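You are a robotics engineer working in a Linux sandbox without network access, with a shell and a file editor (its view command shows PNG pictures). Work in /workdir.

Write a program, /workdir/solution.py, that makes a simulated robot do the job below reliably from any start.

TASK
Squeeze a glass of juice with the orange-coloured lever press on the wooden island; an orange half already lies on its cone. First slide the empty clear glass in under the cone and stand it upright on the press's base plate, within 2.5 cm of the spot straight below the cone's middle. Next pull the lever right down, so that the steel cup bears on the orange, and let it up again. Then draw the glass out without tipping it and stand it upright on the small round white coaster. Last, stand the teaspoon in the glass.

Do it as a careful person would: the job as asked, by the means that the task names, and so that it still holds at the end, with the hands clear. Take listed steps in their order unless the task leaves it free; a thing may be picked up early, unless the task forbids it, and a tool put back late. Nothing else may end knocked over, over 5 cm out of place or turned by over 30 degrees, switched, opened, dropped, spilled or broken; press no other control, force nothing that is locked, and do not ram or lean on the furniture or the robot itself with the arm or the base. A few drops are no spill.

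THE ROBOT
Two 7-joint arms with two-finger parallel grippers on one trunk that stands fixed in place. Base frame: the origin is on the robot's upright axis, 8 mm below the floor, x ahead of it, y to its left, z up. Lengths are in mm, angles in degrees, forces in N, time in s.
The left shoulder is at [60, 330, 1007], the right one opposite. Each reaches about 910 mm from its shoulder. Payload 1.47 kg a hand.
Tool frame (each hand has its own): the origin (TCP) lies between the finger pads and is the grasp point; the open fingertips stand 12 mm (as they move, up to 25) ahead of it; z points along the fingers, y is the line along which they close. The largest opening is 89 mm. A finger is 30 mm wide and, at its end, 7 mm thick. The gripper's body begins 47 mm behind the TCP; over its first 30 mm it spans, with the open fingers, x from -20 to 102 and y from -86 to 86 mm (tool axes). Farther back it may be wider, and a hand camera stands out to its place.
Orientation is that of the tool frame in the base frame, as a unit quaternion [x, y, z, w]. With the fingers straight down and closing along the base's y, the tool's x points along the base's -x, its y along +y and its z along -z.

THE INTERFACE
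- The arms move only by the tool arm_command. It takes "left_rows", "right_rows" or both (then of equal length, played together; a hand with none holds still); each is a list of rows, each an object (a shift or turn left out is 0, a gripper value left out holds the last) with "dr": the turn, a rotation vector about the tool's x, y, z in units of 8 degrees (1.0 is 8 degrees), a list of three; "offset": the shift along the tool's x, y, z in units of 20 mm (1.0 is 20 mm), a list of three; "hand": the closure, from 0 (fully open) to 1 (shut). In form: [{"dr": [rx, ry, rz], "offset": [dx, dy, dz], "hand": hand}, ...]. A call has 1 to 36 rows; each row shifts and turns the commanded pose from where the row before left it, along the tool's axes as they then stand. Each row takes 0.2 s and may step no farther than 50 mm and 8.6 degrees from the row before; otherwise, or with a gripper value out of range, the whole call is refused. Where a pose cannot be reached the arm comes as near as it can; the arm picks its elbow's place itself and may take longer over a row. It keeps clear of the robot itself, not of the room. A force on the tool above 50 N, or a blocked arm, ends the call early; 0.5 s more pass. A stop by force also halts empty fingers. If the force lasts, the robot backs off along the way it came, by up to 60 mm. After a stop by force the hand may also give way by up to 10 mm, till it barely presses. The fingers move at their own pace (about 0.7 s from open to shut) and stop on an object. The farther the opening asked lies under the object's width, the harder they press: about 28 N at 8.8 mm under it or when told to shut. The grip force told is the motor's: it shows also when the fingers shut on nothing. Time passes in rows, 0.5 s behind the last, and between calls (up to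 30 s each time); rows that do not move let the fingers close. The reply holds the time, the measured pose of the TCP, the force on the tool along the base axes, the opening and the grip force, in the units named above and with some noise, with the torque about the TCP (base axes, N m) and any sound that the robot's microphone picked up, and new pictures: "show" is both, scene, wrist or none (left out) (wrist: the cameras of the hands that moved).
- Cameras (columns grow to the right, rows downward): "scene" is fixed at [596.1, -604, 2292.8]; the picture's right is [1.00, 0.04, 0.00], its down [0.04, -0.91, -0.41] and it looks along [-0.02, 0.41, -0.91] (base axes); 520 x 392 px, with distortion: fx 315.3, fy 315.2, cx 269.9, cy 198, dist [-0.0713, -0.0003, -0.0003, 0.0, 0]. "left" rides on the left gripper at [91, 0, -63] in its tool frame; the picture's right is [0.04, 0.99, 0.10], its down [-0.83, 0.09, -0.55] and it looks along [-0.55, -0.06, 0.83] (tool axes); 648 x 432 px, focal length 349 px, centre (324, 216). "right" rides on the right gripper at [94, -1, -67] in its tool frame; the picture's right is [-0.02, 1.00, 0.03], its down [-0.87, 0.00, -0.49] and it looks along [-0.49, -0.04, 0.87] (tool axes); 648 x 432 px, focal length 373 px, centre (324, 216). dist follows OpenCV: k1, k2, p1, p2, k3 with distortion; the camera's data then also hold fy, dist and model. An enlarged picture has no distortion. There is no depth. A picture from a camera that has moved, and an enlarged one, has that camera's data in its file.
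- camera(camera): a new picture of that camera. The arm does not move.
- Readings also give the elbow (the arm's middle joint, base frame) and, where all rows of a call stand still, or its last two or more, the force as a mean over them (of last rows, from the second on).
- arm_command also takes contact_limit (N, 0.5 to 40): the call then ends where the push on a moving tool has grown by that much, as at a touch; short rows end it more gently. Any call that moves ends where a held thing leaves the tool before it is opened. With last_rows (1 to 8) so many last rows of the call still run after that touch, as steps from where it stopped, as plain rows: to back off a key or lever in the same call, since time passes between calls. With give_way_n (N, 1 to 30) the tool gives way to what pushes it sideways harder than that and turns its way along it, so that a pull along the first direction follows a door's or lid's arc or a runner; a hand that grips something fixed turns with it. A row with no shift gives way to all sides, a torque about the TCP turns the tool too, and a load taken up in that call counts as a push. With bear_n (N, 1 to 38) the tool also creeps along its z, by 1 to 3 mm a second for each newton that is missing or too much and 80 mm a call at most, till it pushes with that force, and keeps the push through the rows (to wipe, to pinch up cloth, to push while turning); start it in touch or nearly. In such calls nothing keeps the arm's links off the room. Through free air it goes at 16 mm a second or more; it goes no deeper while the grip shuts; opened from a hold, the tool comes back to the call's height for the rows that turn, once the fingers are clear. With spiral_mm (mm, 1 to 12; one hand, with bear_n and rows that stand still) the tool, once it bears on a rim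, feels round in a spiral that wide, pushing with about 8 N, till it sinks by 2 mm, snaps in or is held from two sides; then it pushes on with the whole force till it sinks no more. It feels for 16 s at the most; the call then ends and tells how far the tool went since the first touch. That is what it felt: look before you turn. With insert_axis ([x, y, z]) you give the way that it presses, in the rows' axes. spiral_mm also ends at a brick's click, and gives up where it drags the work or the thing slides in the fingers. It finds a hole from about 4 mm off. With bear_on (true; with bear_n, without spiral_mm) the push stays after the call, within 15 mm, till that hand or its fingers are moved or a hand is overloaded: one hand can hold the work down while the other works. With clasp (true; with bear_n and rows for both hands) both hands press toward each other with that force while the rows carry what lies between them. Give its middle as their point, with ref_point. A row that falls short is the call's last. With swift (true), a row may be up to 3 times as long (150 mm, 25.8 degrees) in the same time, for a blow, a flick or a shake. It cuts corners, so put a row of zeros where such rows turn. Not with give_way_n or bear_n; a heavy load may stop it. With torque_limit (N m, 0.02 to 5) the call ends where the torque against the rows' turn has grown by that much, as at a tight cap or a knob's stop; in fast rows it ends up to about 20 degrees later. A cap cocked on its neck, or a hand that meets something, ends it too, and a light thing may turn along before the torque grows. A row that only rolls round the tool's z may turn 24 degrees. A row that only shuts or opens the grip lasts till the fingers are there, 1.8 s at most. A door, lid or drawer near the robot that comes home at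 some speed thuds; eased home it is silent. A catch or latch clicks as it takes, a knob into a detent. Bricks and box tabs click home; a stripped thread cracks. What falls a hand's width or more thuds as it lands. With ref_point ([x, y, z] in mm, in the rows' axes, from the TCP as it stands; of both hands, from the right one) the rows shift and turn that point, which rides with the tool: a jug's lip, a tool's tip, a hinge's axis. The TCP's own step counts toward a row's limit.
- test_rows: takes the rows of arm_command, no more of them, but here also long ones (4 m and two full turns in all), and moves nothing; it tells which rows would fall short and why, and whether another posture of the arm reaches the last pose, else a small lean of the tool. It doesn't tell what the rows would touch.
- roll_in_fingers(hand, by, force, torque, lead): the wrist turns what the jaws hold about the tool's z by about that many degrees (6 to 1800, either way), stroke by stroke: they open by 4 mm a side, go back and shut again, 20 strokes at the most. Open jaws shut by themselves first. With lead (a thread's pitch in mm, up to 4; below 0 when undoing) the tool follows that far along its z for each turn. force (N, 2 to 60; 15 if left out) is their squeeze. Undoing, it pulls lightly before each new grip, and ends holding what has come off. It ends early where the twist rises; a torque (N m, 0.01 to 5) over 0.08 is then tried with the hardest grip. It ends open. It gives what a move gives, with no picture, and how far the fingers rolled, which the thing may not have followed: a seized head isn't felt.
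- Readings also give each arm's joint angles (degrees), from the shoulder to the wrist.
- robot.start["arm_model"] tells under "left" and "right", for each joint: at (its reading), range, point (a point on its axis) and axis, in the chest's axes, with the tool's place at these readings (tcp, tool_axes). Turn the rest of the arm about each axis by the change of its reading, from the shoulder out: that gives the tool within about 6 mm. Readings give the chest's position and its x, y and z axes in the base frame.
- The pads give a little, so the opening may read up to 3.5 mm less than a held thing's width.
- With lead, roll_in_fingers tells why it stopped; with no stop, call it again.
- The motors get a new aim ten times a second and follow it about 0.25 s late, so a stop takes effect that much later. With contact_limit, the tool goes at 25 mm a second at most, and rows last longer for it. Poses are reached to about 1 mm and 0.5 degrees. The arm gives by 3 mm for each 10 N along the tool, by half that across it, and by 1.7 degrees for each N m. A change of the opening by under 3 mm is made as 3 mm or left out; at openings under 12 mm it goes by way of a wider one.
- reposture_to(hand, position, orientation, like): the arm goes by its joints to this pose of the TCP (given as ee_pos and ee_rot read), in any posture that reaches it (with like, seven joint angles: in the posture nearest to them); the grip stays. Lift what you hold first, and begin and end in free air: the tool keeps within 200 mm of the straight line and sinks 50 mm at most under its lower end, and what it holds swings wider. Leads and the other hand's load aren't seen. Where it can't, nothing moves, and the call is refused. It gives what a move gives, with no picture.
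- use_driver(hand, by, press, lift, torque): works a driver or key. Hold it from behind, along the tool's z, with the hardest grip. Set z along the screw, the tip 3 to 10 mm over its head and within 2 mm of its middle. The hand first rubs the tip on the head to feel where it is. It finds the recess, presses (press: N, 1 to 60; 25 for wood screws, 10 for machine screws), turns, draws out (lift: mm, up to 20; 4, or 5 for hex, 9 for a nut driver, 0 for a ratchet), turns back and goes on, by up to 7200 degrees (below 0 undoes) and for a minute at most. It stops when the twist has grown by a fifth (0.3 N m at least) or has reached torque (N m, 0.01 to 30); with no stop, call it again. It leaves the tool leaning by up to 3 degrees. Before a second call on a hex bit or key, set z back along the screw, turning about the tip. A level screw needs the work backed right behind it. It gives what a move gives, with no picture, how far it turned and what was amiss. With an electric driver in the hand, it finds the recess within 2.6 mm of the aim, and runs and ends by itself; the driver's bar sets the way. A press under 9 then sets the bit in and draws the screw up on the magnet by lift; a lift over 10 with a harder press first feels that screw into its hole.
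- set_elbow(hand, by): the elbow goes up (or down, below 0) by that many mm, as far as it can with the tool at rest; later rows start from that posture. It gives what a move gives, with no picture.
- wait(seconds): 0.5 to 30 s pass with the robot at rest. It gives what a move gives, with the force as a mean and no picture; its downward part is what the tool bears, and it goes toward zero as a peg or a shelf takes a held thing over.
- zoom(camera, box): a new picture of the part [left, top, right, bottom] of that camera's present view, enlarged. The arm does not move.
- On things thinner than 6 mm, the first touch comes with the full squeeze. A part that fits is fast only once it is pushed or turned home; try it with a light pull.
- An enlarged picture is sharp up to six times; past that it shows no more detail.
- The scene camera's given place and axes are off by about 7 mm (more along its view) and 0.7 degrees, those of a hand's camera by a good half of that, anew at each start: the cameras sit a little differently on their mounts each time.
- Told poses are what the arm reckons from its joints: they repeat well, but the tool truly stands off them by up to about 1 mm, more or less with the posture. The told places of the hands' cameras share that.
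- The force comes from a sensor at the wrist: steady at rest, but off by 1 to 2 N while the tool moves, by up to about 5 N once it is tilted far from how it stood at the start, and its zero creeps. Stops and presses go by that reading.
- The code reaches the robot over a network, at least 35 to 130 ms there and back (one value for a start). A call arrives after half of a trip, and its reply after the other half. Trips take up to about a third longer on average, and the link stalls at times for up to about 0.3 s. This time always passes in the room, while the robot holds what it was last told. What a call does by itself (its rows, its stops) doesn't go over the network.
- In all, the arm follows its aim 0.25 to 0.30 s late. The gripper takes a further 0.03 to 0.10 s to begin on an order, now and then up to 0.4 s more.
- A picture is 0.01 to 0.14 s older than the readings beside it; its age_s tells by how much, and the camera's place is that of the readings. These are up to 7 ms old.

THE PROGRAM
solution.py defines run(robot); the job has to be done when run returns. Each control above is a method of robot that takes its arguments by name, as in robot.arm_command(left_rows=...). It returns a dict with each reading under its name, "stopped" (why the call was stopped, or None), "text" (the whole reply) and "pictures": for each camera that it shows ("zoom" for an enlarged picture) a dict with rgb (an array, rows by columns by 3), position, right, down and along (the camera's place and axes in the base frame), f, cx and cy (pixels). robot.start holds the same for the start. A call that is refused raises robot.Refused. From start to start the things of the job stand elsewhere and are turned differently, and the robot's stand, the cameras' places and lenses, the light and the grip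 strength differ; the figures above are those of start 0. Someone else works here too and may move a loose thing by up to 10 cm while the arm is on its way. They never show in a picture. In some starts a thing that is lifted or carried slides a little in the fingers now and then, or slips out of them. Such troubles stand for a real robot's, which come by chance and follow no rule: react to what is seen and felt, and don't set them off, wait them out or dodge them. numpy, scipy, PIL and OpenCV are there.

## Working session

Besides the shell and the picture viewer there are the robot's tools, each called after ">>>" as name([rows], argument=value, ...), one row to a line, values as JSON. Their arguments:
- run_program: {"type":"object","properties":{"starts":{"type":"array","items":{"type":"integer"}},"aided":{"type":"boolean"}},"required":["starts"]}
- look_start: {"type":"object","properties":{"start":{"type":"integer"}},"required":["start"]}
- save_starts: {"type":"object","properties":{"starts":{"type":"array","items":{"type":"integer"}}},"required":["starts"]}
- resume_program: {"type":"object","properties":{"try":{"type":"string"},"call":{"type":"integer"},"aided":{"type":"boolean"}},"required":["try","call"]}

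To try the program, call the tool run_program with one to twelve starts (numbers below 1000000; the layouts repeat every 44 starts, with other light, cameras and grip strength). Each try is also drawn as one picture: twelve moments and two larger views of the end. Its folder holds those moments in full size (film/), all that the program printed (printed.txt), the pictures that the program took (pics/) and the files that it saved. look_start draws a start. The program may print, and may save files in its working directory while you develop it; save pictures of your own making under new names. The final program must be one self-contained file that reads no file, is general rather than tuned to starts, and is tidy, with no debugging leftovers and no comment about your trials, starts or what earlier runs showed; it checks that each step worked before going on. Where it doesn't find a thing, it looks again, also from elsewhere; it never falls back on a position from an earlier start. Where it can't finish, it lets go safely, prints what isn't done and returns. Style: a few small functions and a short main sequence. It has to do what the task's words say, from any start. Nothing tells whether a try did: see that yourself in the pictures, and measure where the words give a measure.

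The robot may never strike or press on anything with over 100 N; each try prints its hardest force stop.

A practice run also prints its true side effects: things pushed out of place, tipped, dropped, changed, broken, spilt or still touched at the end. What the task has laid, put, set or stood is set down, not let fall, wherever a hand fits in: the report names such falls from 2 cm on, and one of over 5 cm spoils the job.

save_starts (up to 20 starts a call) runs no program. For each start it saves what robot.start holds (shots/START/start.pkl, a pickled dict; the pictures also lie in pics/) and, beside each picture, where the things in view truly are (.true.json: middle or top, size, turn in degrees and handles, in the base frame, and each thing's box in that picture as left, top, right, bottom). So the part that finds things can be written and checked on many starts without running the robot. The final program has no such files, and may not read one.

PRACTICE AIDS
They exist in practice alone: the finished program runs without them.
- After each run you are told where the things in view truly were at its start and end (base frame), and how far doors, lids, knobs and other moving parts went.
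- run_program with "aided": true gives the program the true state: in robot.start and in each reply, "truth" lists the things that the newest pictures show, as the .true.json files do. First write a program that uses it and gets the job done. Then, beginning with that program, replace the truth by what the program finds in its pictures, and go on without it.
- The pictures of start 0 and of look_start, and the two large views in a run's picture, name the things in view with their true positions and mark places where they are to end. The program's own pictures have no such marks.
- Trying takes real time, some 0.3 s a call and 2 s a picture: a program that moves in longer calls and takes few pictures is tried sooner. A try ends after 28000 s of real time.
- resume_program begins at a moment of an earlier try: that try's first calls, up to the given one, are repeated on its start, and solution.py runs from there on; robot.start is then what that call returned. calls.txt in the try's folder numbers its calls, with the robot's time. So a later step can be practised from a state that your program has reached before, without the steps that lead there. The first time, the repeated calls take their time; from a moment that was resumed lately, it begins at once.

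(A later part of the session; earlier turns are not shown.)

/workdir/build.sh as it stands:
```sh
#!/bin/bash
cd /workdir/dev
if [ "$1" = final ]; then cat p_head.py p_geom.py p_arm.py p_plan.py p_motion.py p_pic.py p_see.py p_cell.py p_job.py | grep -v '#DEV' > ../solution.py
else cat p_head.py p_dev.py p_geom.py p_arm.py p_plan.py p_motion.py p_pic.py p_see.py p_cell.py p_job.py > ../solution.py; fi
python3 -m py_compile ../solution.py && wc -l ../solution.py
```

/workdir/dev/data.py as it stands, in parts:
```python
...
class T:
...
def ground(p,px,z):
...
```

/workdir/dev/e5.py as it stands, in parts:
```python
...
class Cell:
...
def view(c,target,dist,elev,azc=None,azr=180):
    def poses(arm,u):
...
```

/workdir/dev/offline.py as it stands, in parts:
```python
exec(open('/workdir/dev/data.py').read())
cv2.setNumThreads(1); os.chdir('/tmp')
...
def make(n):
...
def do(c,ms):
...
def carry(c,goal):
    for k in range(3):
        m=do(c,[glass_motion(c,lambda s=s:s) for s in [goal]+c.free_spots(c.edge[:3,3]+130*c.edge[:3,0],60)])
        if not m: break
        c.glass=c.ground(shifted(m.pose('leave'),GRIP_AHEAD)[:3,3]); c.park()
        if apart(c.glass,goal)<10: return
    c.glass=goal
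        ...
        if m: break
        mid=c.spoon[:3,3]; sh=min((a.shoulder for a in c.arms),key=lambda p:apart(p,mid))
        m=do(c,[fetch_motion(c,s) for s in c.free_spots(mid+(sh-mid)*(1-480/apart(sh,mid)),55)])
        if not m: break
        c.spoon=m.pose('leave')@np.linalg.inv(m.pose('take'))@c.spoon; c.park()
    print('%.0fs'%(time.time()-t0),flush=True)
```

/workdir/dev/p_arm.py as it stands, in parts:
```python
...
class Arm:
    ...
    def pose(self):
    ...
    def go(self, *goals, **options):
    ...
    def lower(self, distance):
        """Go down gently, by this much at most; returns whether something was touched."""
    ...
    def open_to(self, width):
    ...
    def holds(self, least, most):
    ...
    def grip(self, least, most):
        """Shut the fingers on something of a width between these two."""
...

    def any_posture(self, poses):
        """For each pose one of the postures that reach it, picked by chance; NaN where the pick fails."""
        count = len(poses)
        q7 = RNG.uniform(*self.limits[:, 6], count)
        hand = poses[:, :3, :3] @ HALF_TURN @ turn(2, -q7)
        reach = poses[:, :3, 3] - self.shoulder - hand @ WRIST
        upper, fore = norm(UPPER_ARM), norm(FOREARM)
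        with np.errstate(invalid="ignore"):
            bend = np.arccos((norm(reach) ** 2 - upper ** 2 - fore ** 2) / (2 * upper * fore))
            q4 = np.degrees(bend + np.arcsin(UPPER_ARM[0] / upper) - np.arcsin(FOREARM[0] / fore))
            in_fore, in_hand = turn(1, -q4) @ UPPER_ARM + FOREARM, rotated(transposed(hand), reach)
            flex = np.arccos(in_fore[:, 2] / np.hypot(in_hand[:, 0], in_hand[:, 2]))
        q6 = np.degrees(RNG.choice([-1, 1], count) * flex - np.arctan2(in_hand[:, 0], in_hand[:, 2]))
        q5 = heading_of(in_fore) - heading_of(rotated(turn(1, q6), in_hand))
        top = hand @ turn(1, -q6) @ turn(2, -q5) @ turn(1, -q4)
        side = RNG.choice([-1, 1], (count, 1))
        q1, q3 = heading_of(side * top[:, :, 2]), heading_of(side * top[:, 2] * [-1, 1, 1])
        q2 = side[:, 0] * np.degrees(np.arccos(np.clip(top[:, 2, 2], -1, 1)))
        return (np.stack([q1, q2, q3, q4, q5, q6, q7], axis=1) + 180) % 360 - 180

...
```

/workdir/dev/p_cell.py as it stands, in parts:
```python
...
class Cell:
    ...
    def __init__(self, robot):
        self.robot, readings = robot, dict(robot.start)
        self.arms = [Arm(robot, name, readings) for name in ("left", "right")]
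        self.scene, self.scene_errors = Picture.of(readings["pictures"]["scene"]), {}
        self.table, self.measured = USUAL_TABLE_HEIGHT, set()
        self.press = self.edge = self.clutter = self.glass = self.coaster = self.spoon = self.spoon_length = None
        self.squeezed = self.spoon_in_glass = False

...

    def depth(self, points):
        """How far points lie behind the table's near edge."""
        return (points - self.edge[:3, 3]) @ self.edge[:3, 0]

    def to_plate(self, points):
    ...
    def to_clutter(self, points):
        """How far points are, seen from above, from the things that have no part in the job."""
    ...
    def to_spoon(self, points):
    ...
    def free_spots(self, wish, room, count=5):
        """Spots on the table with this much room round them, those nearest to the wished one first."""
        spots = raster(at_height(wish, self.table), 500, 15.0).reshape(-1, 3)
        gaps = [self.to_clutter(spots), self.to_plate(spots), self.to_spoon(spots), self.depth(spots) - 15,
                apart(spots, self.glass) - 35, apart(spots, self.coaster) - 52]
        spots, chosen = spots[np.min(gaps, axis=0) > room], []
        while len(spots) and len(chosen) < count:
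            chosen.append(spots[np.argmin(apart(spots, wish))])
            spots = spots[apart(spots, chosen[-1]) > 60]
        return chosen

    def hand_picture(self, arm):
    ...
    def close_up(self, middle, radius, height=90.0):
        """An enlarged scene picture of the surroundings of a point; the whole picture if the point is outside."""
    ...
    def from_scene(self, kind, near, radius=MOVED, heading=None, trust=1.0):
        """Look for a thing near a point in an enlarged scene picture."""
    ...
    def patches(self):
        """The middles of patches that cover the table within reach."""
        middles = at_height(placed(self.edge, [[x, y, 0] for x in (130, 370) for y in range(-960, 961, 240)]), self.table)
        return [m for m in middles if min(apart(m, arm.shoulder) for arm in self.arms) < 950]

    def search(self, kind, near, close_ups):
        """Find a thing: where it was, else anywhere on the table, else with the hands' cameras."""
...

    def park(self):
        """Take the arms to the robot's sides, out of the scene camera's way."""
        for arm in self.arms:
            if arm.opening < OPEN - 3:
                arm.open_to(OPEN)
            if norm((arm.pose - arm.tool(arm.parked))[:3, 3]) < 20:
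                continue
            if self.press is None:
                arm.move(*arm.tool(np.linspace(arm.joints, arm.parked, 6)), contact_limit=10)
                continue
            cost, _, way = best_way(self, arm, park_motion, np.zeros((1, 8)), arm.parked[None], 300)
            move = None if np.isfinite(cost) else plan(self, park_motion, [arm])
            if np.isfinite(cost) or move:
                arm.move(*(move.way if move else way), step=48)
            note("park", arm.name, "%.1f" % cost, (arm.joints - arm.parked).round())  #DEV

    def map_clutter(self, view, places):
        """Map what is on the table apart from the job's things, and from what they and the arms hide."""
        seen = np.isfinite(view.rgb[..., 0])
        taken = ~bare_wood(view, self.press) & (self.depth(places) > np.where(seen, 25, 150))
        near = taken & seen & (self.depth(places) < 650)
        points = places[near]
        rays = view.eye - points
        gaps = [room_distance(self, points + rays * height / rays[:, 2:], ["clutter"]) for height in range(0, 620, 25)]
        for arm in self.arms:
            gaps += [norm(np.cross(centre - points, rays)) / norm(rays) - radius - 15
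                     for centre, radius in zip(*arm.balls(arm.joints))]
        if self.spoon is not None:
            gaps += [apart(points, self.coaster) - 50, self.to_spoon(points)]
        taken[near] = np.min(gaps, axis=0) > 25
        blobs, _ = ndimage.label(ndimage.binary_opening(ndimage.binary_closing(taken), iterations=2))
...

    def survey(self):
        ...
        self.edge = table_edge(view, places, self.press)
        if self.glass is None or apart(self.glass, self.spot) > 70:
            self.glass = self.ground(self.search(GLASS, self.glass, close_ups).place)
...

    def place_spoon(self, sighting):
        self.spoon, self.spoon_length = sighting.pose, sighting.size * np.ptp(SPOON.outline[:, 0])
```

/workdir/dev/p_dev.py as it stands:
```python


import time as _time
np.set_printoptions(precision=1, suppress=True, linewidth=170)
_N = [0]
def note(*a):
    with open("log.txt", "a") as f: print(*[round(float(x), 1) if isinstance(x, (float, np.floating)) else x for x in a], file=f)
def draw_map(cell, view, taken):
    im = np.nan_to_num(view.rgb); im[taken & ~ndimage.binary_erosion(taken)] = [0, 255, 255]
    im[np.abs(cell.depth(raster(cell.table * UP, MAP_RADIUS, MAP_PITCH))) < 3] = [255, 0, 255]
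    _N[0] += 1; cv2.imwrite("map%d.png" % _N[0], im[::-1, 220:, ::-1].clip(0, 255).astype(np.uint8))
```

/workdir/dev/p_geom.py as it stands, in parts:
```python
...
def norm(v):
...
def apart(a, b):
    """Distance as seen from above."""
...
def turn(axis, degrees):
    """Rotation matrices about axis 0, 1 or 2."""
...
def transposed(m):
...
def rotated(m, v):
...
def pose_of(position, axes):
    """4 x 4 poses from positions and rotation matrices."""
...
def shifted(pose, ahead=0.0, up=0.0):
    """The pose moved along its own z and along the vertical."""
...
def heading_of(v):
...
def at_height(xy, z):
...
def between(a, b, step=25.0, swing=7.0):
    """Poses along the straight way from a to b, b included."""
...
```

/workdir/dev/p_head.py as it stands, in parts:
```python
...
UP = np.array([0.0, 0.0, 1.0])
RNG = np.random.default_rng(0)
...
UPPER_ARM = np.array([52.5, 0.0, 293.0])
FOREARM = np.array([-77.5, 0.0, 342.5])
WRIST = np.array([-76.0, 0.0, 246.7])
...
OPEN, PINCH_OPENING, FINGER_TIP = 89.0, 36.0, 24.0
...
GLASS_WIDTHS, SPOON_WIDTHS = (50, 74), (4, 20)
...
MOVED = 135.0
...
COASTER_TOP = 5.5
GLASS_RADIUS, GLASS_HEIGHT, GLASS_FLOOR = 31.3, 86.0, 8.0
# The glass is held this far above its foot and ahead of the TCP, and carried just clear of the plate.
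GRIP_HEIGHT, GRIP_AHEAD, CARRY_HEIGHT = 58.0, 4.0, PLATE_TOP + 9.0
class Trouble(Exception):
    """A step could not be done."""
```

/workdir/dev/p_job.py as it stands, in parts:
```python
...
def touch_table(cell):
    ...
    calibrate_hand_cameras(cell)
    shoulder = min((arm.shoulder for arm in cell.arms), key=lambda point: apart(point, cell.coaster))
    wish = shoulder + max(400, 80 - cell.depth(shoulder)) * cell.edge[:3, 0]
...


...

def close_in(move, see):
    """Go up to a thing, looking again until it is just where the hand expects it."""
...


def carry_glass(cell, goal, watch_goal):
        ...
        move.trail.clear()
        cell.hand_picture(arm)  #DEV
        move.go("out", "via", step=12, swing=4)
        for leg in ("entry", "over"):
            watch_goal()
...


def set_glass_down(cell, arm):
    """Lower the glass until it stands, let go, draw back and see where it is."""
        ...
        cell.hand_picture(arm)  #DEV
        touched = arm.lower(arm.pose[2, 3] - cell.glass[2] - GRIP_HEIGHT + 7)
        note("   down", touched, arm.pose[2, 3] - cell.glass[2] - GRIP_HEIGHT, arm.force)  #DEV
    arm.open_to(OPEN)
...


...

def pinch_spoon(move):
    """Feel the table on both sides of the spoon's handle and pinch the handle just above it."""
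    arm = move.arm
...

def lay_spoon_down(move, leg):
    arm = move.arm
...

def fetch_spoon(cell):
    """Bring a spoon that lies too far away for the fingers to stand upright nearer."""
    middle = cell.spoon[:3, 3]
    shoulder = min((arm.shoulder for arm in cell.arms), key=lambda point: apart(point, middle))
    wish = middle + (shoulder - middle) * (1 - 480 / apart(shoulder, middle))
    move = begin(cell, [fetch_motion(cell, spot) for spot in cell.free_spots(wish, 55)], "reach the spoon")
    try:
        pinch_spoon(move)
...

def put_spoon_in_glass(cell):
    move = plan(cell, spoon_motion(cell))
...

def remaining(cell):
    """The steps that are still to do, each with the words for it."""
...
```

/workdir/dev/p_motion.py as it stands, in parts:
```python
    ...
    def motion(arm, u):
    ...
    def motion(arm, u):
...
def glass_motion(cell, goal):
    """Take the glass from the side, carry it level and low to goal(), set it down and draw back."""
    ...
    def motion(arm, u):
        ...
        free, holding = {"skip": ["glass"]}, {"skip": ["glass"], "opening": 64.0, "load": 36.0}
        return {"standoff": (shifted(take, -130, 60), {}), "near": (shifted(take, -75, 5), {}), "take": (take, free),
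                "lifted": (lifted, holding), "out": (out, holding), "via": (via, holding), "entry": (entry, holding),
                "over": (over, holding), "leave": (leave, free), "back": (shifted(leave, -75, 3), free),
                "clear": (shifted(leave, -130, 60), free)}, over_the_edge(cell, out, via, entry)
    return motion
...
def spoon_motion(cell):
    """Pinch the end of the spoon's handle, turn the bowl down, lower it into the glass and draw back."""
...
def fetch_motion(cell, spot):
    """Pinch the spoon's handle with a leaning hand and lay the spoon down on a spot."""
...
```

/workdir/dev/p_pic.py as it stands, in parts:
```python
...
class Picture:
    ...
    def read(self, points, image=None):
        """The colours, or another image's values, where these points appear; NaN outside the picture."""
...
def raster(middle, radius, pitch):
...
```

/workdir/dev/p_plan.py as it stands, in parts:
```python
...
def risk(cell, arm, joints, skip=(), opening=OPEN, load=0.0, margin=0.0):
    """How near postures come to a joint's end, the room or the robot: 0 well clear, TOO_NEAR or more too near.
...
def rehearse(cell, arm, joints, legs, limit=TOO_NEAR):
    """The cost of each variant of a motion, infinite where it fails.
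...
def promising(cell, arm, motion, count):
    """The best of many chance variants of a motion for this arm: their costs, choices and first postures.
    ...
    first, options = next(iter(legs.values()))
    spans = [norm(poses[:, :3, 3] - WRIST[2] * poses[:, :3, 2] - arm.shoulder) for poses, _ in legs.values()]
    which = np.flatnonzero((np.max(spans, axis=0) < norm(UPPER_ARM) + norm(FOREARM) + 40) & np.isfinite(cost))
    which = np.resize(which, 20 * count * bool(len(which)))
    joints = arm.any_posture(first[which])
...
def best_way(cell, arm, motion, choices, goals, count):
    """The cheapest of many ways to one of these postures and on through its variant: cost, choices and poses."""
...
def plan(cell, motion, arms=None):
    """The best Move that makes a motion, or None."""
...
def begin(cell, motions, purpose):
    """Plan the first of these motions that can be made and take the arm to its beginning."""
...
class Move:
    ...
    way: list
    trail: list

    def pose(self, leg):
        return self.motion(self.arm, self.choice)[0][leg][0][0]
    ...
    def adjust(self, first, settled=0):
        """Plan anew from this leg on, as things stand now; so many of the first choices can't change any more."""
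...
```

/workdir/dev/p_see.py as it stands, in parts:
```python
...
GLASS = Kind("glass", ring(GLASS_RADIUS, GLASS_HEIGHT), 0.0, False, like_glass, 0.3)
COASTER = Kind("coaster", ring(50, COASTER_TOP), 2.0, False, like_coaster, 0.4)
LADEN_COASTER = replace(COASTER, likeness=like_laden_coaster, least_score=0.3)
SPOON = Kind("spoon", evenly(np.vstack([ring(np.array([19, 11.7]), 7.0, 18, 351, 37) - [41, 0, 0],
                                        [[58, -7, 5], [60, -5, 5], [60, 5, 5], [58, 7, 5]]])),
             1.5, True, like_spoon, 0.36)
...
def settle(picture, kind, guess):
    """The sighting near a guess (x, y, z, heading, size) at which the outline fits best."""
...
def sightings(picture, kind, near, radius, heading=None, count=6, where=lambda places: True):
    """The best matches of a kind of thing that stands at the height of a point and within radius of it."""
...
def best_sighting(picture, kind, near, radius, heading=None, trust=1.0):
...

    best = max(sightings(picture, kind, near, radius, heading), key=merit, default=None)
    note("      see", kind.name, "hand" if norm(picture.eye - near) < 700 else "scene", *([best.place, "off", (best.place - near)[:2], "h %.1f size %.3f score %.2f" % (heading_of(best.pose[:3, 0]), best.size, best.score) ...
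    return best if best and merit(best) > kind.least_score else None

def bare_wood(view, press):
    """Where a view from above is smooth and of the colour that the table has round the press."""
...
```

```bash
cd /workdir && export OMP_NUM_THREADS=1 && cat > dev/ed.py <<'E'
def path(f): return '/workdir/dev/'+(f if '.' in f else f'p_{f}.py')
def sub(f,a,b,n=1):
    s=open(path(f)).read()
    assert s.count(a)>=1,(f,a)
    open(path(f),'w').write(s.replace(a,b) if n==0 else s.replace(a,b,n))
def cut(f,a,b,new):
    s=open(path(f)).read(); i=s.index(a); j=len(s) if b is None else s.index(b,i+1)
    open(path(f),'w').write(s[:i]+new+s[j:])
E
python3 /tmp/e.py; python3 dev/offline.py 27 29 18 & python3 dev/offline.py 29 27 19; wait
```

```text
29: touch right 1.3; view right 0.9; glass right 2.7; lever left 3.6 400 [-0.84, 0.26, 0.53, -0.05, 0.14, 0.06]; glass right 2.7; NOPLAN spoon; fetch right 11.0; spoon right 2.1; 10s
27: touch right 1.7; view left 0.9; glass left 2.9; lever left 3.1 400 [-0.66, -0.11, 0.72, -0.28, -0.44, 0.14]; NOPLAN glass; glass left 3.4; glass right 2.5; NOPLAN spoon; fetch left 10.8; NOPLAN spoon; fetch left 1.3; NOPLAN spoon; fetch left 1.3; 15s
29: touch right 1.3; view right 1.0; glass left 3.2; lever left 3.5 400 [-0.58, -0.53, -0.12, 0.09, -0.11, 0.09]; glass right 2.8; NOPLAN spoon; fetch right 12.2; spoon right 2.4; 11s
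27: touch right 1.7; view left 1.0; glass left 3.1; lever left 3.0 400 [-0.79, -0.01, 0.75, 0.03, 0.15, -0.3]; NOPLAN glass; glass left 3.4; glass right 2.7; NOPLAN spoon; fetch left 11.0; NOPLAN spoon; fetch left 1.3; NOPLAN spoon; fetch left 1.2; 16s
19: touch right 1.2; view right 0.6; glass right 2.7; lever right 3.4 400 [-0.62, -0.36, 0.64, 0.8, 0.05, -0.29]; glass right 3.1; NOPLAN spoon; fetch right 7.9; spoon right 2.0; 10s
18: touch right 0.8; view left 0.8; glass right 2.9; lever left 4.2 400 [-0.57, 0.05, 0.42, -0.28, 0.31, -0.57]; glass right 2.9; NOPLAN spoon; fetch right 3.3; spoon right 1.8; 10s
```

```bash
cd /workdir && export OMP_NUM_THREADS=1 && cat > /tmp/e.py <<'E'
exec(open('dev/ed.py').read())
sub('cell','''    def depth(self, points):''','''    def shoulder_near(self, point):
        return min((arm.shoulder for arm in self.arms), key=lambda shoulder: apart(shoulder, point))

    def depth(self, points):''')
sub('cell','if min(apart(m, arm.shoulder) for arm in self.arms) < 950]','if apart(m, self.shoulder_near(m)) < 950]')
sub('job','shoulder = min((arm.shoulder for arm in cell.arms), key=lambda point: apart(point, cell.coaster))','shoulder = cell.shoulder_near(cell.coaster)')
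cut('job','def fetch_spoon','    try:','''def fetch_spoon(cell):
    """Bring the spoon well within reach of the arm that is nearer to the glass, or else of the one nearer to itself."""
    middle = cell.spoon[:3, 3]
    wishes = [s + (middle - s) * 480 / apart(middle, s) for s in map(cell.shoulder_near, (cell.glass, middle))]
    spots = [spot for wish in wishes for spot in cell.free_spots(wish, 55, 4)]
    move = begin(cell, [fetch_motion(cell, spot) for spot in spots], "reach the spoon")
''')
cut('offline.py',"        mid=c.spoon[:3,3]; sh=","        if not m: break",'''        mid=c.spoon[:3,3]
        m=do(c,[fetch_motion(c,p) for s in map(c.shoulder_near,(c.glass,mid)) for p in c.free_spots(s+(mid-s)*480/apart(s,mid),55,4)])
        if m: print('tilt %.0f skew %.0f'%(58*m.choice[0,0],62*m.choice[0,2]),end='; ')
''')
E
python3 /tmp/e.py; python3 dev/offline.py 27 29 18 27 | cut -c150- & python3 dev/offline.py 29 27 19 2 3| cut -c150-; wait
```

```text
right 2.5; NOPLAN spoon; fetch left 11.9; tilt -51 skew 36; NOPLAN spoon; fetch left 2.5; tilt -45 skew 5; NOPLAN spoon; fetch left 3.0; tilt -48 skew 0; 15s
h right 12.2; tilt -52 skew 40; spoon right 2.4; 11s
 right 3.3; tilt 35 skew -9; spoon right 1.8; 11s
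ight 2.9; NOPLAN spoon; fetch left 10.1; tilt -52 skew 34; NOPLAN spoon; fetch left 4.6; tilt -56 skew 1; NOPLAN spoon; NOPLAN fetch; fetch left 4.7; tilt -56 skew 1; 15s
 right 11.0; tilt -56 skew 34; spoon right 2.1; 11s
ght 2.7; NOPLAN spoon; fetch left 11.7; tilt -57 skew 34; NOPLAN spoon; fetch left 2.6; tilt -48 skew 0; NOPLAN spoon; fetch left 2.9; tilt -52 skew -3; 16s
h right 7.9; tilt -55 skew 17; spoon right 2.0; 10s
h left 1.7; tilt 17 skew -2; spoon right 1.9; 11s
h right 3.4; tilt -46 skew 12; spoon right 3.2; 11s
```

```bash
cd /workdir && export OMP_NUM_THREADS=1 && cat > /tmp/t.py <<'E'
exec(open('/workdir/dev/offline.py').read())
c=make(27); c.park(); print(c.press[:3,3],c.coaster,c.spoon[:3,3],heading_of(c.spoon[:3,0]),c.edge[:3,3]); c.glass=c.coaster
for k in range(3):
    mid=c.spoon[:3,3]
    sp=[p for s in map(c.shoulder_near,(c.glass,mid)) for p in c.free_spots(s+(mid-s)*480/apart(s,mid),55,4)]; print(np.array(sp)[:,:2].tolist())
    m=do(c,[fetch_motion(c,p) for p in sp]); c.spoon=m.pose('leave')@np.linalg.inv(m.pose('take'))@c.spoon; c.park(); print(c.spoon[:3,3])
for n in range(32):
    t=T(n); c=make(n); print(n,c.edge[:3,3][:2],t.coaster[:2],'%.0f'%apart(t.coaster,c.shoulder_near(t.coaster)),end=' | ')
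E
python3 /tmp/t.py
```

```text
[757. 414. 897.] [881.  -99.  902.5] [849.  51. 897.] -80.00000000000003 [559.5  24.4   0. ]
[[642.3322342329164, -121.25303429745068], [642.3322342329164, -46.25303429745068], [687.3322342329164, -166.25303429745068], [702.3322342329164, -106.25303429745068], [632.6336042763627, 169.9583272999047], [632.6336042763627, 94.95832729990471], [632.6336042763627, 244.9583272999047], [617.6336042763627, 304.9583272999047]]
fetch left 12.3; [ 642.3 -121.3  897. ]
[[706.9374403292604, -93.00331016745432], [721.9374403292604, -168.00331016745432], [646.9374403292604, -333.0033101674543], [631.9374403292604, 11.996689832545684], [706.9374403292604, -93.00331016745432], [721.9374403292604, -168.00331016745432], [646.9374403292604, -333.0033101674543], [631.9374403292604, 11.996689832545684]]
fetch left 2.4; [706.9 -93.  897. ]
[[645.8004886949257, -134.86651008909416], [630.8004886949257, 0.13348991090583695], [645.8004886949257, -329.86651008909416], [735.8004886949257, -224.86651008909416], [645.8004886949257, -134.86651008909416], [630.8004886949257, 0.13348991090583695], [645.8004886949257, -329.86651008909416], [735.8004886949257, -224.86651008909416]]
fetch left 3.0; [ 645.8 -134.9  897. ]
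0 [416.   -3.6] [ 728. -521.] 695 | 1 [423.2 -25.9] [ 622. -105.] 606 | 2 [415.2  25.4] [ 778. -167.] 736 | 3 [408.   0.] [ 506. -314.] 446 | 4 [303.3  21.2] [ 544. -225.] 495 | 5 [ 398.3 -334.2] [ 306. -579.] 350 | 6 [486.1 -42.5] [ 673. -245.] 619 | 7 [519.9  -9.1] [ 808. -280.] 750 | 8 [278.2 -31.7] [ 358. -113.] 368 | 9 [302.8 -26.5] [ 577. -473.] 536 | 10 [301.7 -37. ] [ 505. -196.] 465 | 11 [535.3  28.1] [ 835. -227.] 782 | 12 [ 362.5 -350.1] [ 506. -713.] 588 | 13 [311.  -24.5] [502. -84.] 506 | 14 [ 419.4 -371.1] [ 409. -805.] 589 | 15 [ 378.5 -475.8] [ 220. -826.] 521 | 16 [494.5 -38.9] [ 565. -262.] 509 | 17 [463.7  16.2] [ 641. -320.] 581 | 18 [542.3 -42.7] [ 600. -392.] 544 | 19 [ 400.1 -414.3] [ 304. -722.] 462 | 20 [528.   0.] [ 761. -232.] 708 | 21 [303.1 -23.9] [422. -39.] 465 | 22 [462.9 -32.4] [ 681. -331.] 621 | 23 [ 412.9 -378.3] [ 467. -823.] 639 | 24 [310.6 -29.9] [ 540. -210.] 495 | 25 [303.1 -23.9] [607. -15.] 631 | 26 [535.7  18.7] [813. -95.] 789 | 27 [567.2  29.7] [881. -99.] 853 | 28 [375.8  13.1] [732. -41.] 732 | 29 [518.7  36.3] [ 721. -397.] 664 | 30 [527.9   9.2] [ 668. -370.] 609 | 31 [333.8  38. ] [ 662. -100.] 644 | 
```

```bash
cd /workdir && export OMP_NUM_THREADS=1 && cat > /tmp/t.py <<'E'
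exec(open('/workdir/dev/offline.py').read())
c=make(27); c.park(); c.glass=c.coaster; c.spoon=pose_of([642.,-121,897],turn(2,-45.))
arm=c.arms[1]; motion=spoon_motion(c)
u=RNG.uniform(-1,1,(20000,8)); legs,cost=motion(arm,u)
for k,(P,o) in legs.items():
    q=arm.any_posture(P); ok=((q>arm.limits[0])&(q<arm.limits[1])).all(1); r=risk(c,arm,q[ok],**o); print(k,ok.sum(),(r<100).sum(),r.min())
print(c.to_clutter(c.coaster),c.to_clutter(c.spoon[:3,3]))
os.system('cp /tmp/map1.png /tmp/b.png')
E
python3 /tmp/t.py
```

```text
above 2521 2074 0.0014510336839320733
near 2912 0 142.85714285714286
take 3112 0 142.85714285714286
raised 1423 811 0.0
via 1425 1029 0.0
over 2009 910 0.0
leave 1997 258 0.0
back 2626 888 0.0
clear 2862 1542 0.0
134.6291201783626 69.46221994724903
```

View /tmp/b.png

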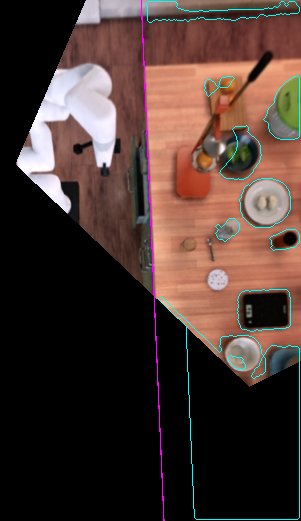

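```bash
cd /workdir && export OMP_NUM_THREADS=1 && cat > /tmp/e.py <<'E'
exec(open('dev/ed.py').read())
sub('cell','seen = np.isfinite(view.rgb[..., 0])','seen = ndimage.binary_erosion(np.isfinite(view.rgb[..., 0]), np.ones((13, 13)))')
sub('cell','''        gaps = [self.to_clutter(spots), self.to_plate(spots), self.to_spoon(spots), self.depth(spots) - 15,
                apart(spots, self.glass) - 35, apart(spots, self.coaster) - 52]
        spots, chosen = spots[np.min(gaps, axis=0) > room], []''','''        gaps = [self.to_clutter(spots), self.to_plate(spots), self.to_spoon(spots),
                apart(spots, self.glass) - 35, apart(spots, self.coaster) - 52]
        spots, chosen = spots[(np.min(gaps, axis=0) > room) & (self.depth(spots) > 85)], []''')
sub('job','''    spots = [spot for wish in wishes for spot in cell.free_spots(wish, 55, 4)]''','''    spots = [spot for wish in wishes for room in (105, 55) for spot in cell.free_spots(wish, room, 3)]''')
sub('offline.py','for p in c.free_spots(s+(mid-s)*480/apart(s,mid),55,4)','for room in (105,55) for p in c.free_spots(s+(mid-s)*480/apart(s,mid),room,3)')
sub('offline.py',"print('tilt %.0f skew %.0f'%(58*m.choice[0,0],62*m.choice[0,2]),end='; ')","print('tilt %.0f skew %.0f'%(58*m.choice[0,0],62*m.choice[0,2]),m.pose('leave')[:2,3],end='; ')")
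E
python3 /tmp/e.py; python3 dev/offline.py 27 29 18 27 | cut -c140- & python3 dev/offline.py 29 27 19 2 3| cut -c140-; wait
```

```text
.4; glass right 2.3; NOPLAN spoon; fetch left 10.6; tilt -51 skew 36 [ 654.5 -134.8]; NOPLAN spoon; fetch left 1.9; tilt -34 skew -3 [651.4  35.7]; NOPLAN spoon; fetch left 1.9; tilt -33 skew 6 [ 660.3 -146.2]; 15s
N spoon; fetch right 12.3; tilt -55 skew 39 [ 623.9 -277.9]; spoon right 1.9; 12s
oon; fetch right 1.6; tilt 23 skew 0 [ 598.4 -226.9]; spoon right 1.7; 11s
 3.1; glass right 2.0; NOPLAN spoon; fetch left 9.8; tilt -56 skew 34 [653.4 -73.3]; NOPLAN spoon; fetch right 1.4; tilt 12 skew -3 [ 680.4 -251. ]; NOPLAN spoon; fetch right 1.8; tilt 23 skew -4 [673.1 -81.4]; 15s
oon; fetch right 11.0; tilt -56 skew 34 [ 624.3 -277.2]; spoon right 2.1; 11s
; glass right 2.1; NOPLAN spoon; fetch left 10.8; tilt -52 skew 35 [ 654.3 -134.5]; NOPLAN spoon; fetch left 1.9; tilt -33 skew 1 [651.4  35.3]; NOPLAN spoon; fetch right 1.9; tilt 38 skew -1 [ 661.2 -151. ]; 15s
N spoon; fetch right 7.9; tilt -52 skew 23 [ 152.4 -808.4]; spoon right 2.1; 10s
; fetch left 2.0; tilt 31 skew 2 [ 518.3 -116.4]; spoon right 1.8; 12s
oon; fetch right 1.8; tilt -25 skew -5 [ 571.5 -458. ]; spoon right 2.0; 12s
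```

```bash
cd /workdir && export OMP_NUM_THREADS=1 && cat > /tmp/t.py <<'E'
exec(open('/workdir/dev/offline.py').read())
c=make(27); c.park(); c.glass=c.coaster
arm=c.arms[1]; motion=spoon_motion(c)
for pos,h in (([642.,-121],-45),([665.,-237],-45),([642.,-121],0),([642.,-121],90),([642.,-121],180)):
  c.spoon=pose_of([*pos,897],turn(2,h))
  u=RNG.uniform(-1,1,(20000,8)); legs,cost=motion(arm,u)
  P,o=legs['above']; q=arm.any_posture(P); ok=np.flatnonzero(((q>arm.limits[0])&(q<arm.limits[1])).all(1))[:1500]
  L=[(P[ok],o) for P,o in legs.values()]
  print(pos,h,[(k,int(np.isfinite(rehearse(c,arm,q[ok],L[:i+1])).sum())) for i,k in enumerate(legs)])
E
python3 /tmp/t.py
```

```text
[642.0, -121] -45 [('above', 1500), ('near', 1107), ('take', 893), ('raised', 558), ('via', 161), ('over', 42), ('leave', 20), ('back', 20), ('clear', 20)]
[665.0, -237] -45 [('above', 1500), ('near', 797), ('take', 477), ('raised', 323), ('via', 75), ('over', 21), ('leave', 9), ('back', 9), ('clear', 9)]
[642.0, -121] 0 [('above', 1500), ('near', 1080), ('take', 794), ('raised', 141), ('via', 55), ('over', 10), ('leave', 5), ('back', 5), ('clear', 5)]
[642.0, -121] 90 [('above', 1500), ('near', 996), ('take', 828), ('raised', 624), ('via', 181), ('over', 47), ('leave', 25), ('back', 24), ('clear', 24)]
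[642.0, -121] 180 [('above', 1500), ('near', 831), ('take', 780), ('raised', 700), ('via', 98), ('over', 50), ('leave', 24), ('back', 24), ('clear', 24)]
```

```bash
cd /workdir && export OMP_NUM_THREADS=1 && cat > /tmp/t.py <<'E'
exec(open('/workdir/dev/offline.py').read())
c=make(27); c.park(); c.glass=c.coaster
arm=c.arms[1]; motion=spoon_motion(c)
for pos,h in (([650.,-121],-80),([665.,-237],-80),([642.,-121],-45)):
  c.spoon=pose_of([*pos,897],turn(2,h))
  for count in (400,1500,5000):
    t0=time.time(); costs,ch,goals=promising(c,arm,motion,count); print(pos,h,count,len(costs),costs[:3],best_way(c,arm,motion,ch,goals,count//2)[0] if len(costs) else None,'%.1f'%(time.time()-t0))
E
python3 /tmp/t.py
```

```text
[650.0, -121] -80 400 0 [] None 0.0
[650.0, -121] -80 1500 0 [] None 0.1
[650.0, -121] -80 5000 0 [] None 0.3
[665.0, -237] -80 400 20 [2.7 2.8 2.8] 2.9023322770367828 0.8
[665.0, -237] -80 1500 20 [2.8 2.9 2.9] 3.0070218470249843 2.8
[665.0, -237] -80 5000 20 [2.7 2.8 2.8] 2.932520654166776 10.0
[642.0, -121] -45 400 0 [] None 0.0
[642.0, -121] -45 1500 0 [] None 0.1
[642.0, -121] -45 5000 0 [] None 0.3
```

```bash
cd /workdir && export OMP_NUM_THREADS=1 && cat > /tmp/t.py <<'E'
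exec(open('/workdir/dev/offline.py').read())
c=make(27); c.park(); c.glass=c.coaster
arm=c.arms[1]; motion=spoon_motion(c)
c.spoon=pose_of([650,-121,897],turn(2,-80.))
u=RNG.uniform(-1,1,(20000,8)); legs,cost=motion(arm,u)
for k,(P,o) in legs.items():
    q=arm.any_posture(P); ok=((q>arm.limits[0])&(q<arm.limits[1])).all(1); r=risk(c,arm,q[ok],**o); print(k,ok.sum(),(r<100).sum(),r.min(), np.percentile(norm(P[:, :3, 3] - WRIST[2] * P[:, :3, 2] - arm.shoulder),[0,10,50]))
print(c.to_clutter(c.spoon[:3,3]))
E
python3 /tmp/t.py
```

```text
above 2948 2461 0.0 [665.1 667.  668.8]
near 3272 2013 0.0 [646.6 648.4 650.1]
take 3419 1965 0.04022581399224379 [637.1 638.7 640.5]
raised 2437 1954 7.177032191015239e-08 [689.6 691.8 693.5]
via 1426 1064 0.0 [435.1 603.2 818.7]
over 2009 1287 0.0 [573.4 624.2 900.6]
leave 1997 683 0.0 [571.7 614.3 893.8]
back 2626 1218 0.0 [491.7 548.4 921.3]
clear 2862 1685 0.0 [461.4 529.4 935.8]
203.59273071502332
```

```bash
cd /workdir && export OMP_NUM_THREADS=1 && cat > /tmp/e.py <<'E'
exec(open('dev/ed.py').read())
sub('plan','''    spans = [norm(poses[:, :3, 3] - WRIST[2] * poses[:, :3, 2] - arm.shoulder) for poses, _ in legs.values()]
    which = np.flatnonzero((np.max(spans, axis=0) < norm(UPPER_ARM) + norm(FOREARM) + 40) & np.isfinite(cost))
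''','''    which = np.flatnonzero(np.all([arm.spans(poses) for poses, _ in legs.values()], axis=0) & np.isfinite(cost))
''')
sub('arm','''    def any_posture(self, poses):''','''    def spans(self, poses):
        """Whether the arm is long enough for these poses."""
        x, y, z = rotated(transposed(poses[:, :3, :3]), poses[:, :3, 3] - self.shoulder).T
        return np.hypot(np.hypot(x, y) + WRIST[0], z - WRIST[2]) < norm(UPPER_ARM) + norm(FOREARM)

    def any_posture(self, poses):''')
E
python3 /tmp/e.py; python3 dev/offline.py 27 29 18 27 | cut -c140- & python3 dev/offline.py 29 27 19 2 3| cut -c140-; wait
```

```text
 glass right 2.3; NOPLAN spoon; fetch left 10.9; tilt -54 skew 35 [ 653.8 -133.8]; spoon right 2.6; 11s
spoon; fetch right 11.5; tilt -55 skew 35 [ 624.3 -277.3]; spoon right 2.0; 10s
ight 4.5; 8s
; glass right 2.7; NOPLAN spoon; fetch left 10.7; tilt -51 skew 33 [ 654.9 -134.6]; spoon right 2.5; 12s
oon; fetch right 11.0; tilt -56 skew 34 [ 624.3 -277.2]; spoon right 2.1; 10s
; glass right 2.2; NOPLAN spoon; fetch left 10.7; tilt -52 skew 36 [ 654.4 -134.7]; spoon right 2.8; 11s
 spoon; fetch right 7.8; tilt -54 skew 16 [ 153.7 -807.8]; spoon right 2.1; 9s
.3; 9s
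spoon; fetch right 1.6; tilt -15 skew -5 [ 575.4 -456.9]; spoon right 2.1; 11s
```

```bash
cd /workdir && export OMP_NUM_THREADS=1 && cat > /tmp/e.py <<'E'
exec(open('dev/ed.py').read())
sub('head','OPEN, FETCH_OPENING, PINCH_OPENING, FINGER_TIP = 89.0, 60.0, 36.0, 24.0','''OPEN, FETCH_OPENING, PINCH_OPENING = 89.0, 60.0, 36.0
# How far the fingertips stand ahead of the TCP at the pinch's opening, and by how much less at the fetch's.
FINGER_TIP, FETCH_SHORTFALL = 24.0, 3.5''')
sub('head','GLASS_RADIUS, GLASS_HEIGHT, GLASS_FLOOR = 31.3, 86.0, 8.0','GLASS_RADIUS, GLASS_HEIGHT, GLASS_FLOOR, JUICE_LEVEL = 31.3, 86.0, 8.0, 26.0')
# seeing
sub('see','''    best = max(sightings(picture, kind, near, radius, heading), key=merit, default=None)
''','''    on_the_spot = [] if kind.turns else [settle(picture, kind, np.array([*near, 0.0, 1.0]))]
    best = max(sightings(picture, kind, near, radius, heading) + on_the_spot, key=merit, default=None)
''')
sub('see','''def bare_wood(''','''def spoon_in_juice(picture, glass):
    """Whether something grey breaks the orange surface of the juice."""
    points = raster(glass + JUICE_LEVEL * UP, 22, 1.0)
    red, _, blue = np.moveaxis(picture.read(points), -1, 0)
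    warmth, inside = (red - blue) / (red + blue + 20), apart(points, glass) < 21
    return ndimage.binary_opening(inside & (warmth < 0.6 * np.percentile(warmth[inside], 75))).sum() > 90


def bare_wood(''')
cut('cell','''        if self.glass is None or apart(self.glass, self.spot) > 70:''','''    def place_spoon''','''        self.find_glass(close_ups)
        self.find_coaster(close_ups)
        self.find_spoon(close_ups)
        self.map_clutter(view, places)

''')
sub('cell','''    def park(self):''','''    def find_glass(self, close_ups):
        """Under the cone the tray hides the glass, so there it is enough that it doesn't show beside it."""
        hidden = self.glass is not None and apart(self.glass, self.spot) < 70
        found = self.from_scene(GLASS, self.glass) if hidden else self.search(GLASS, self.glass, close_ups)
        if found and (not hidden or apart(found.place, self.glass) > 15):
            self.glass = self.ground(found.place)

    def find_coaster(self, close_ups):
        near = None if self.coaster is None else at_height(self.coaster, self.table)
        laden = near is not None and apart(near, self.glass) < 100 and self.from_scene(LADEN_COASTER, near)
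        self.coaster = (laden or self.search(COASTER, near, close_ups)).place + COASTER_TOP * UP

    def find_spoon(self, close_ups):
        self.spoon_in_glass = self.spoon_in_glass and spoon_in_juice(self.close_up(self.glass, MOVED), self.glass)
        if not self.spoon_in_glass:
            near = None if self.spoon is None else self.ground(self.spoon[:3, 3])
            self.place_spoon(self.search(SPOON, near, close_ups))

    def park(self):''')
# motions
sub('motion','''"near": (shifted(take, -75, 5), {}), "take": (take, free),
                "lifted": (lifted, holding), "out": (out, holding), "via": (via, holding), "entry": (entry, holding),
                "over": (over, holding), "leave": (leave, free), "back": (shifted(leave, -75, 3), free),
''','''"near": (shifted(take, -80, 5), {}),
                "close": (shifted(take, -48), free), "take": (take, free), "lifted": (lifted, holding),
                "out": (out, holding), "via": (via, holding), "entry": (entry, holding), "over": (over, holding),
                "leave": (leave, free), "back": (shifted(leave, -75, 3), free),
''')
sub('plan','''    trail: list
''','''    trail: list
    lift: float = 0.0
''')
cut('job','def close_in','def set_glass_down','''def close_in(move, see, *legs):
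    """Go up to a thing by these legs, looking after each, until it is just where the hand expects it."""
    def stays(leg):
        move.adjust(leg)
        move.go(leg, step=20)
        return see(move.cell, move.arm) < 6

    see(move.cell, move.arm)
    if not any(all(map(stays, legs)) for _ in range(4)):
        raise Trouble("the thing to take doesn't stay in its place")


def carry_along(move, leg):
    """Carry the glass along a leg. Where its foot catches, it has slid down in the fingers: go on higher up."""
    arm = move.arm
    move.trail.append(shifted(arm.aim, up=-move.lift))
    while arm.move(shifted(move.pose(leg), up=move.lift), step=5, swing=2, contact_limit=4):
        if not arm.holds(*GLASS_WIDTHS) or move.lift > 15:
            raise Trouble("the glass didn't get through")
        if apart(arm.pose[:3, 3], move.pose(leg)[:3, 3]) < 8:
            break
        move.lift += 6
        arm.go(shifted(between(arm.aim, move.trail[-1], 6.0)[0], up=6))
    note("  ", leg, arm.pose[:3, 3], "w", arm.opening, "F", arm.force, "lift", move.lift)  #DEV


def carry_glass(cell, goal, watch_goal):
    """Carry the glass to goal(); where no arm reaches both places, put it down between the arms."""
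    between_arms = [lambda spot=spot: spot for spot in cell.free_spots(cell.edge[:3, 3] + 130 * cell.edge[:3, 0], 60)]
    move = begin(cell, [glass_motion(cell, place) for place in [goal] + between_arms], "carry the glass")
    arm = move.arm
    close_in(move, see_glass, "near", "close")
    move.go("take", step=12)
    try:
        arm.grip(*GLASS_WIDTHS)
        move.go("lifted", step=8)
        move.trail.clear()
        carry_along(move, "out")
        carry_along(move, "via")
        for _ in range(2):
            watch_goal()
            move.adjust("entry", settled=1)
            carry_along(move, "entry")
        carry_along(move, "over")
    except Trouble:
        if arm.holds(*GLASS_WIDTHS):
            arm.move(*(shifted(pose, up=move.lift) for pose in move.trail[::-1]), step=5, swing=2, contact_limit=8)
        raise
    finally:
        set_glass_down(cell, arm)


''')
sub('job','''        cell.hand_picture(arm)  #DEV
        touched = arm.lower(arm.pose[2, 3] - cell.glass[2] - GRIP_HEIGHT + 7)
        note("   down", touched,''','''        arm.lower(arm.pose[2, 3] - cell.glass[2] - GRIP_HEIGHT + 7)
        note("   down", bool(arm.readings["stopped"]),''')
cut('job','def pinch_spoon','def lay_spoon_down','''def pinch_spoon(move, opening=PINCH_OPENING, shortfall=0.0):
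    """Feel the table on both sides of the spoon's handle and pinch the handle just above it."""
    arm = move.arm
    close_in(move, see_spoon, "near")
    arm.open_to(opening)
    arm.go(shifted(move.pose("take"), shortfall, 8), step=15)
    arm.lower(16)
    note("   touch", arm.pose[2, 3] - shifted(move.pose("take"), shortfall)[2, 3], arm.force)  #DEV
    arm.go(shifted(arm.aim, -shortfall, 0.8))
    arm.grip(*SPOON_WIDTHS)


''')
sub('job','''        pinch_spoon(move)
        move.go("raised", "over", step=12)''','''        pinch_spoon(move, FETCH_OPENING, FETCH_SHORTFALL)
        move.go("raised", "over", step=12)''')
cut('job','def put_spoon_in_glass','def remaining','''def bring_spoon(cell, move):
    """Bring the held spoon over the glass and lower it until it stands on the glass's floor."""
    arm = move.arm
    move.go("raised", step=15, swing=5)
    for leg in ("via", "over"):
        move.go(leg, step=15, swing=5)
        found = cell.from_scene(GLASS, cell.glass)
        if found and apart(found.place, cell.glass) > 12:
            raise Trouble("the glass has been moved")
    move.trail.append(arm.aim)
    stands = arm.lower(112) and arm.pose[2, 3] < move.pose("leave")[2, 3] + 40
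    note("   in", stands, arm.pose[2, 3] - move.pose("leave")[2, 3], arm.force, arm.opening)  #DEV
    if not stands or not arm.holds(*SPOON_WIDTHS):
        raise Trouble("the spoon didn't reach the glass's floor")


def put_spoon_in_glass(cell):
    move = plan(cell, spoon_motion(cell))
    if not move:
        return fetch_spoon(cell)
    move.arm.go(*move.way, step=48)
    try:
        pinch_spoon(move)
        move.trail.clear()
        cell.spoon_in_glass = True
        bring_spoon(cell, move)
    except Trouble:
        lay_spoon_down(move, "take")
        raise
    move.arm.open_to(30)
    move.go("back", "clear", step=15)


''')
E
python3 /tmp/e.py && ./build.sh
```

```text
1432 ../solution.py
```

```bash
cd /workdir && cat > /tmp/e.py <<'E'
exec(open('dev/ed.py').read())
sub('job','arm.lower(112)','arm.lower(117)')
sub('job','cell.spoon_in_glass = True','cell.spoon_taken = True')
sub('cell','self.squeezed = self.spoon_in_glass = False','self.squeezed = self.spoon_taken = self.spoon_in_glass = False')
sub('cell','self.spoon_in_glass = self.spoon_in_glass and','self.spoon_in_glass = self.spoon_taken and')
E
python3 /tmp/e.py && ./build.sh
```

```text
1432 ../solution.py
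```

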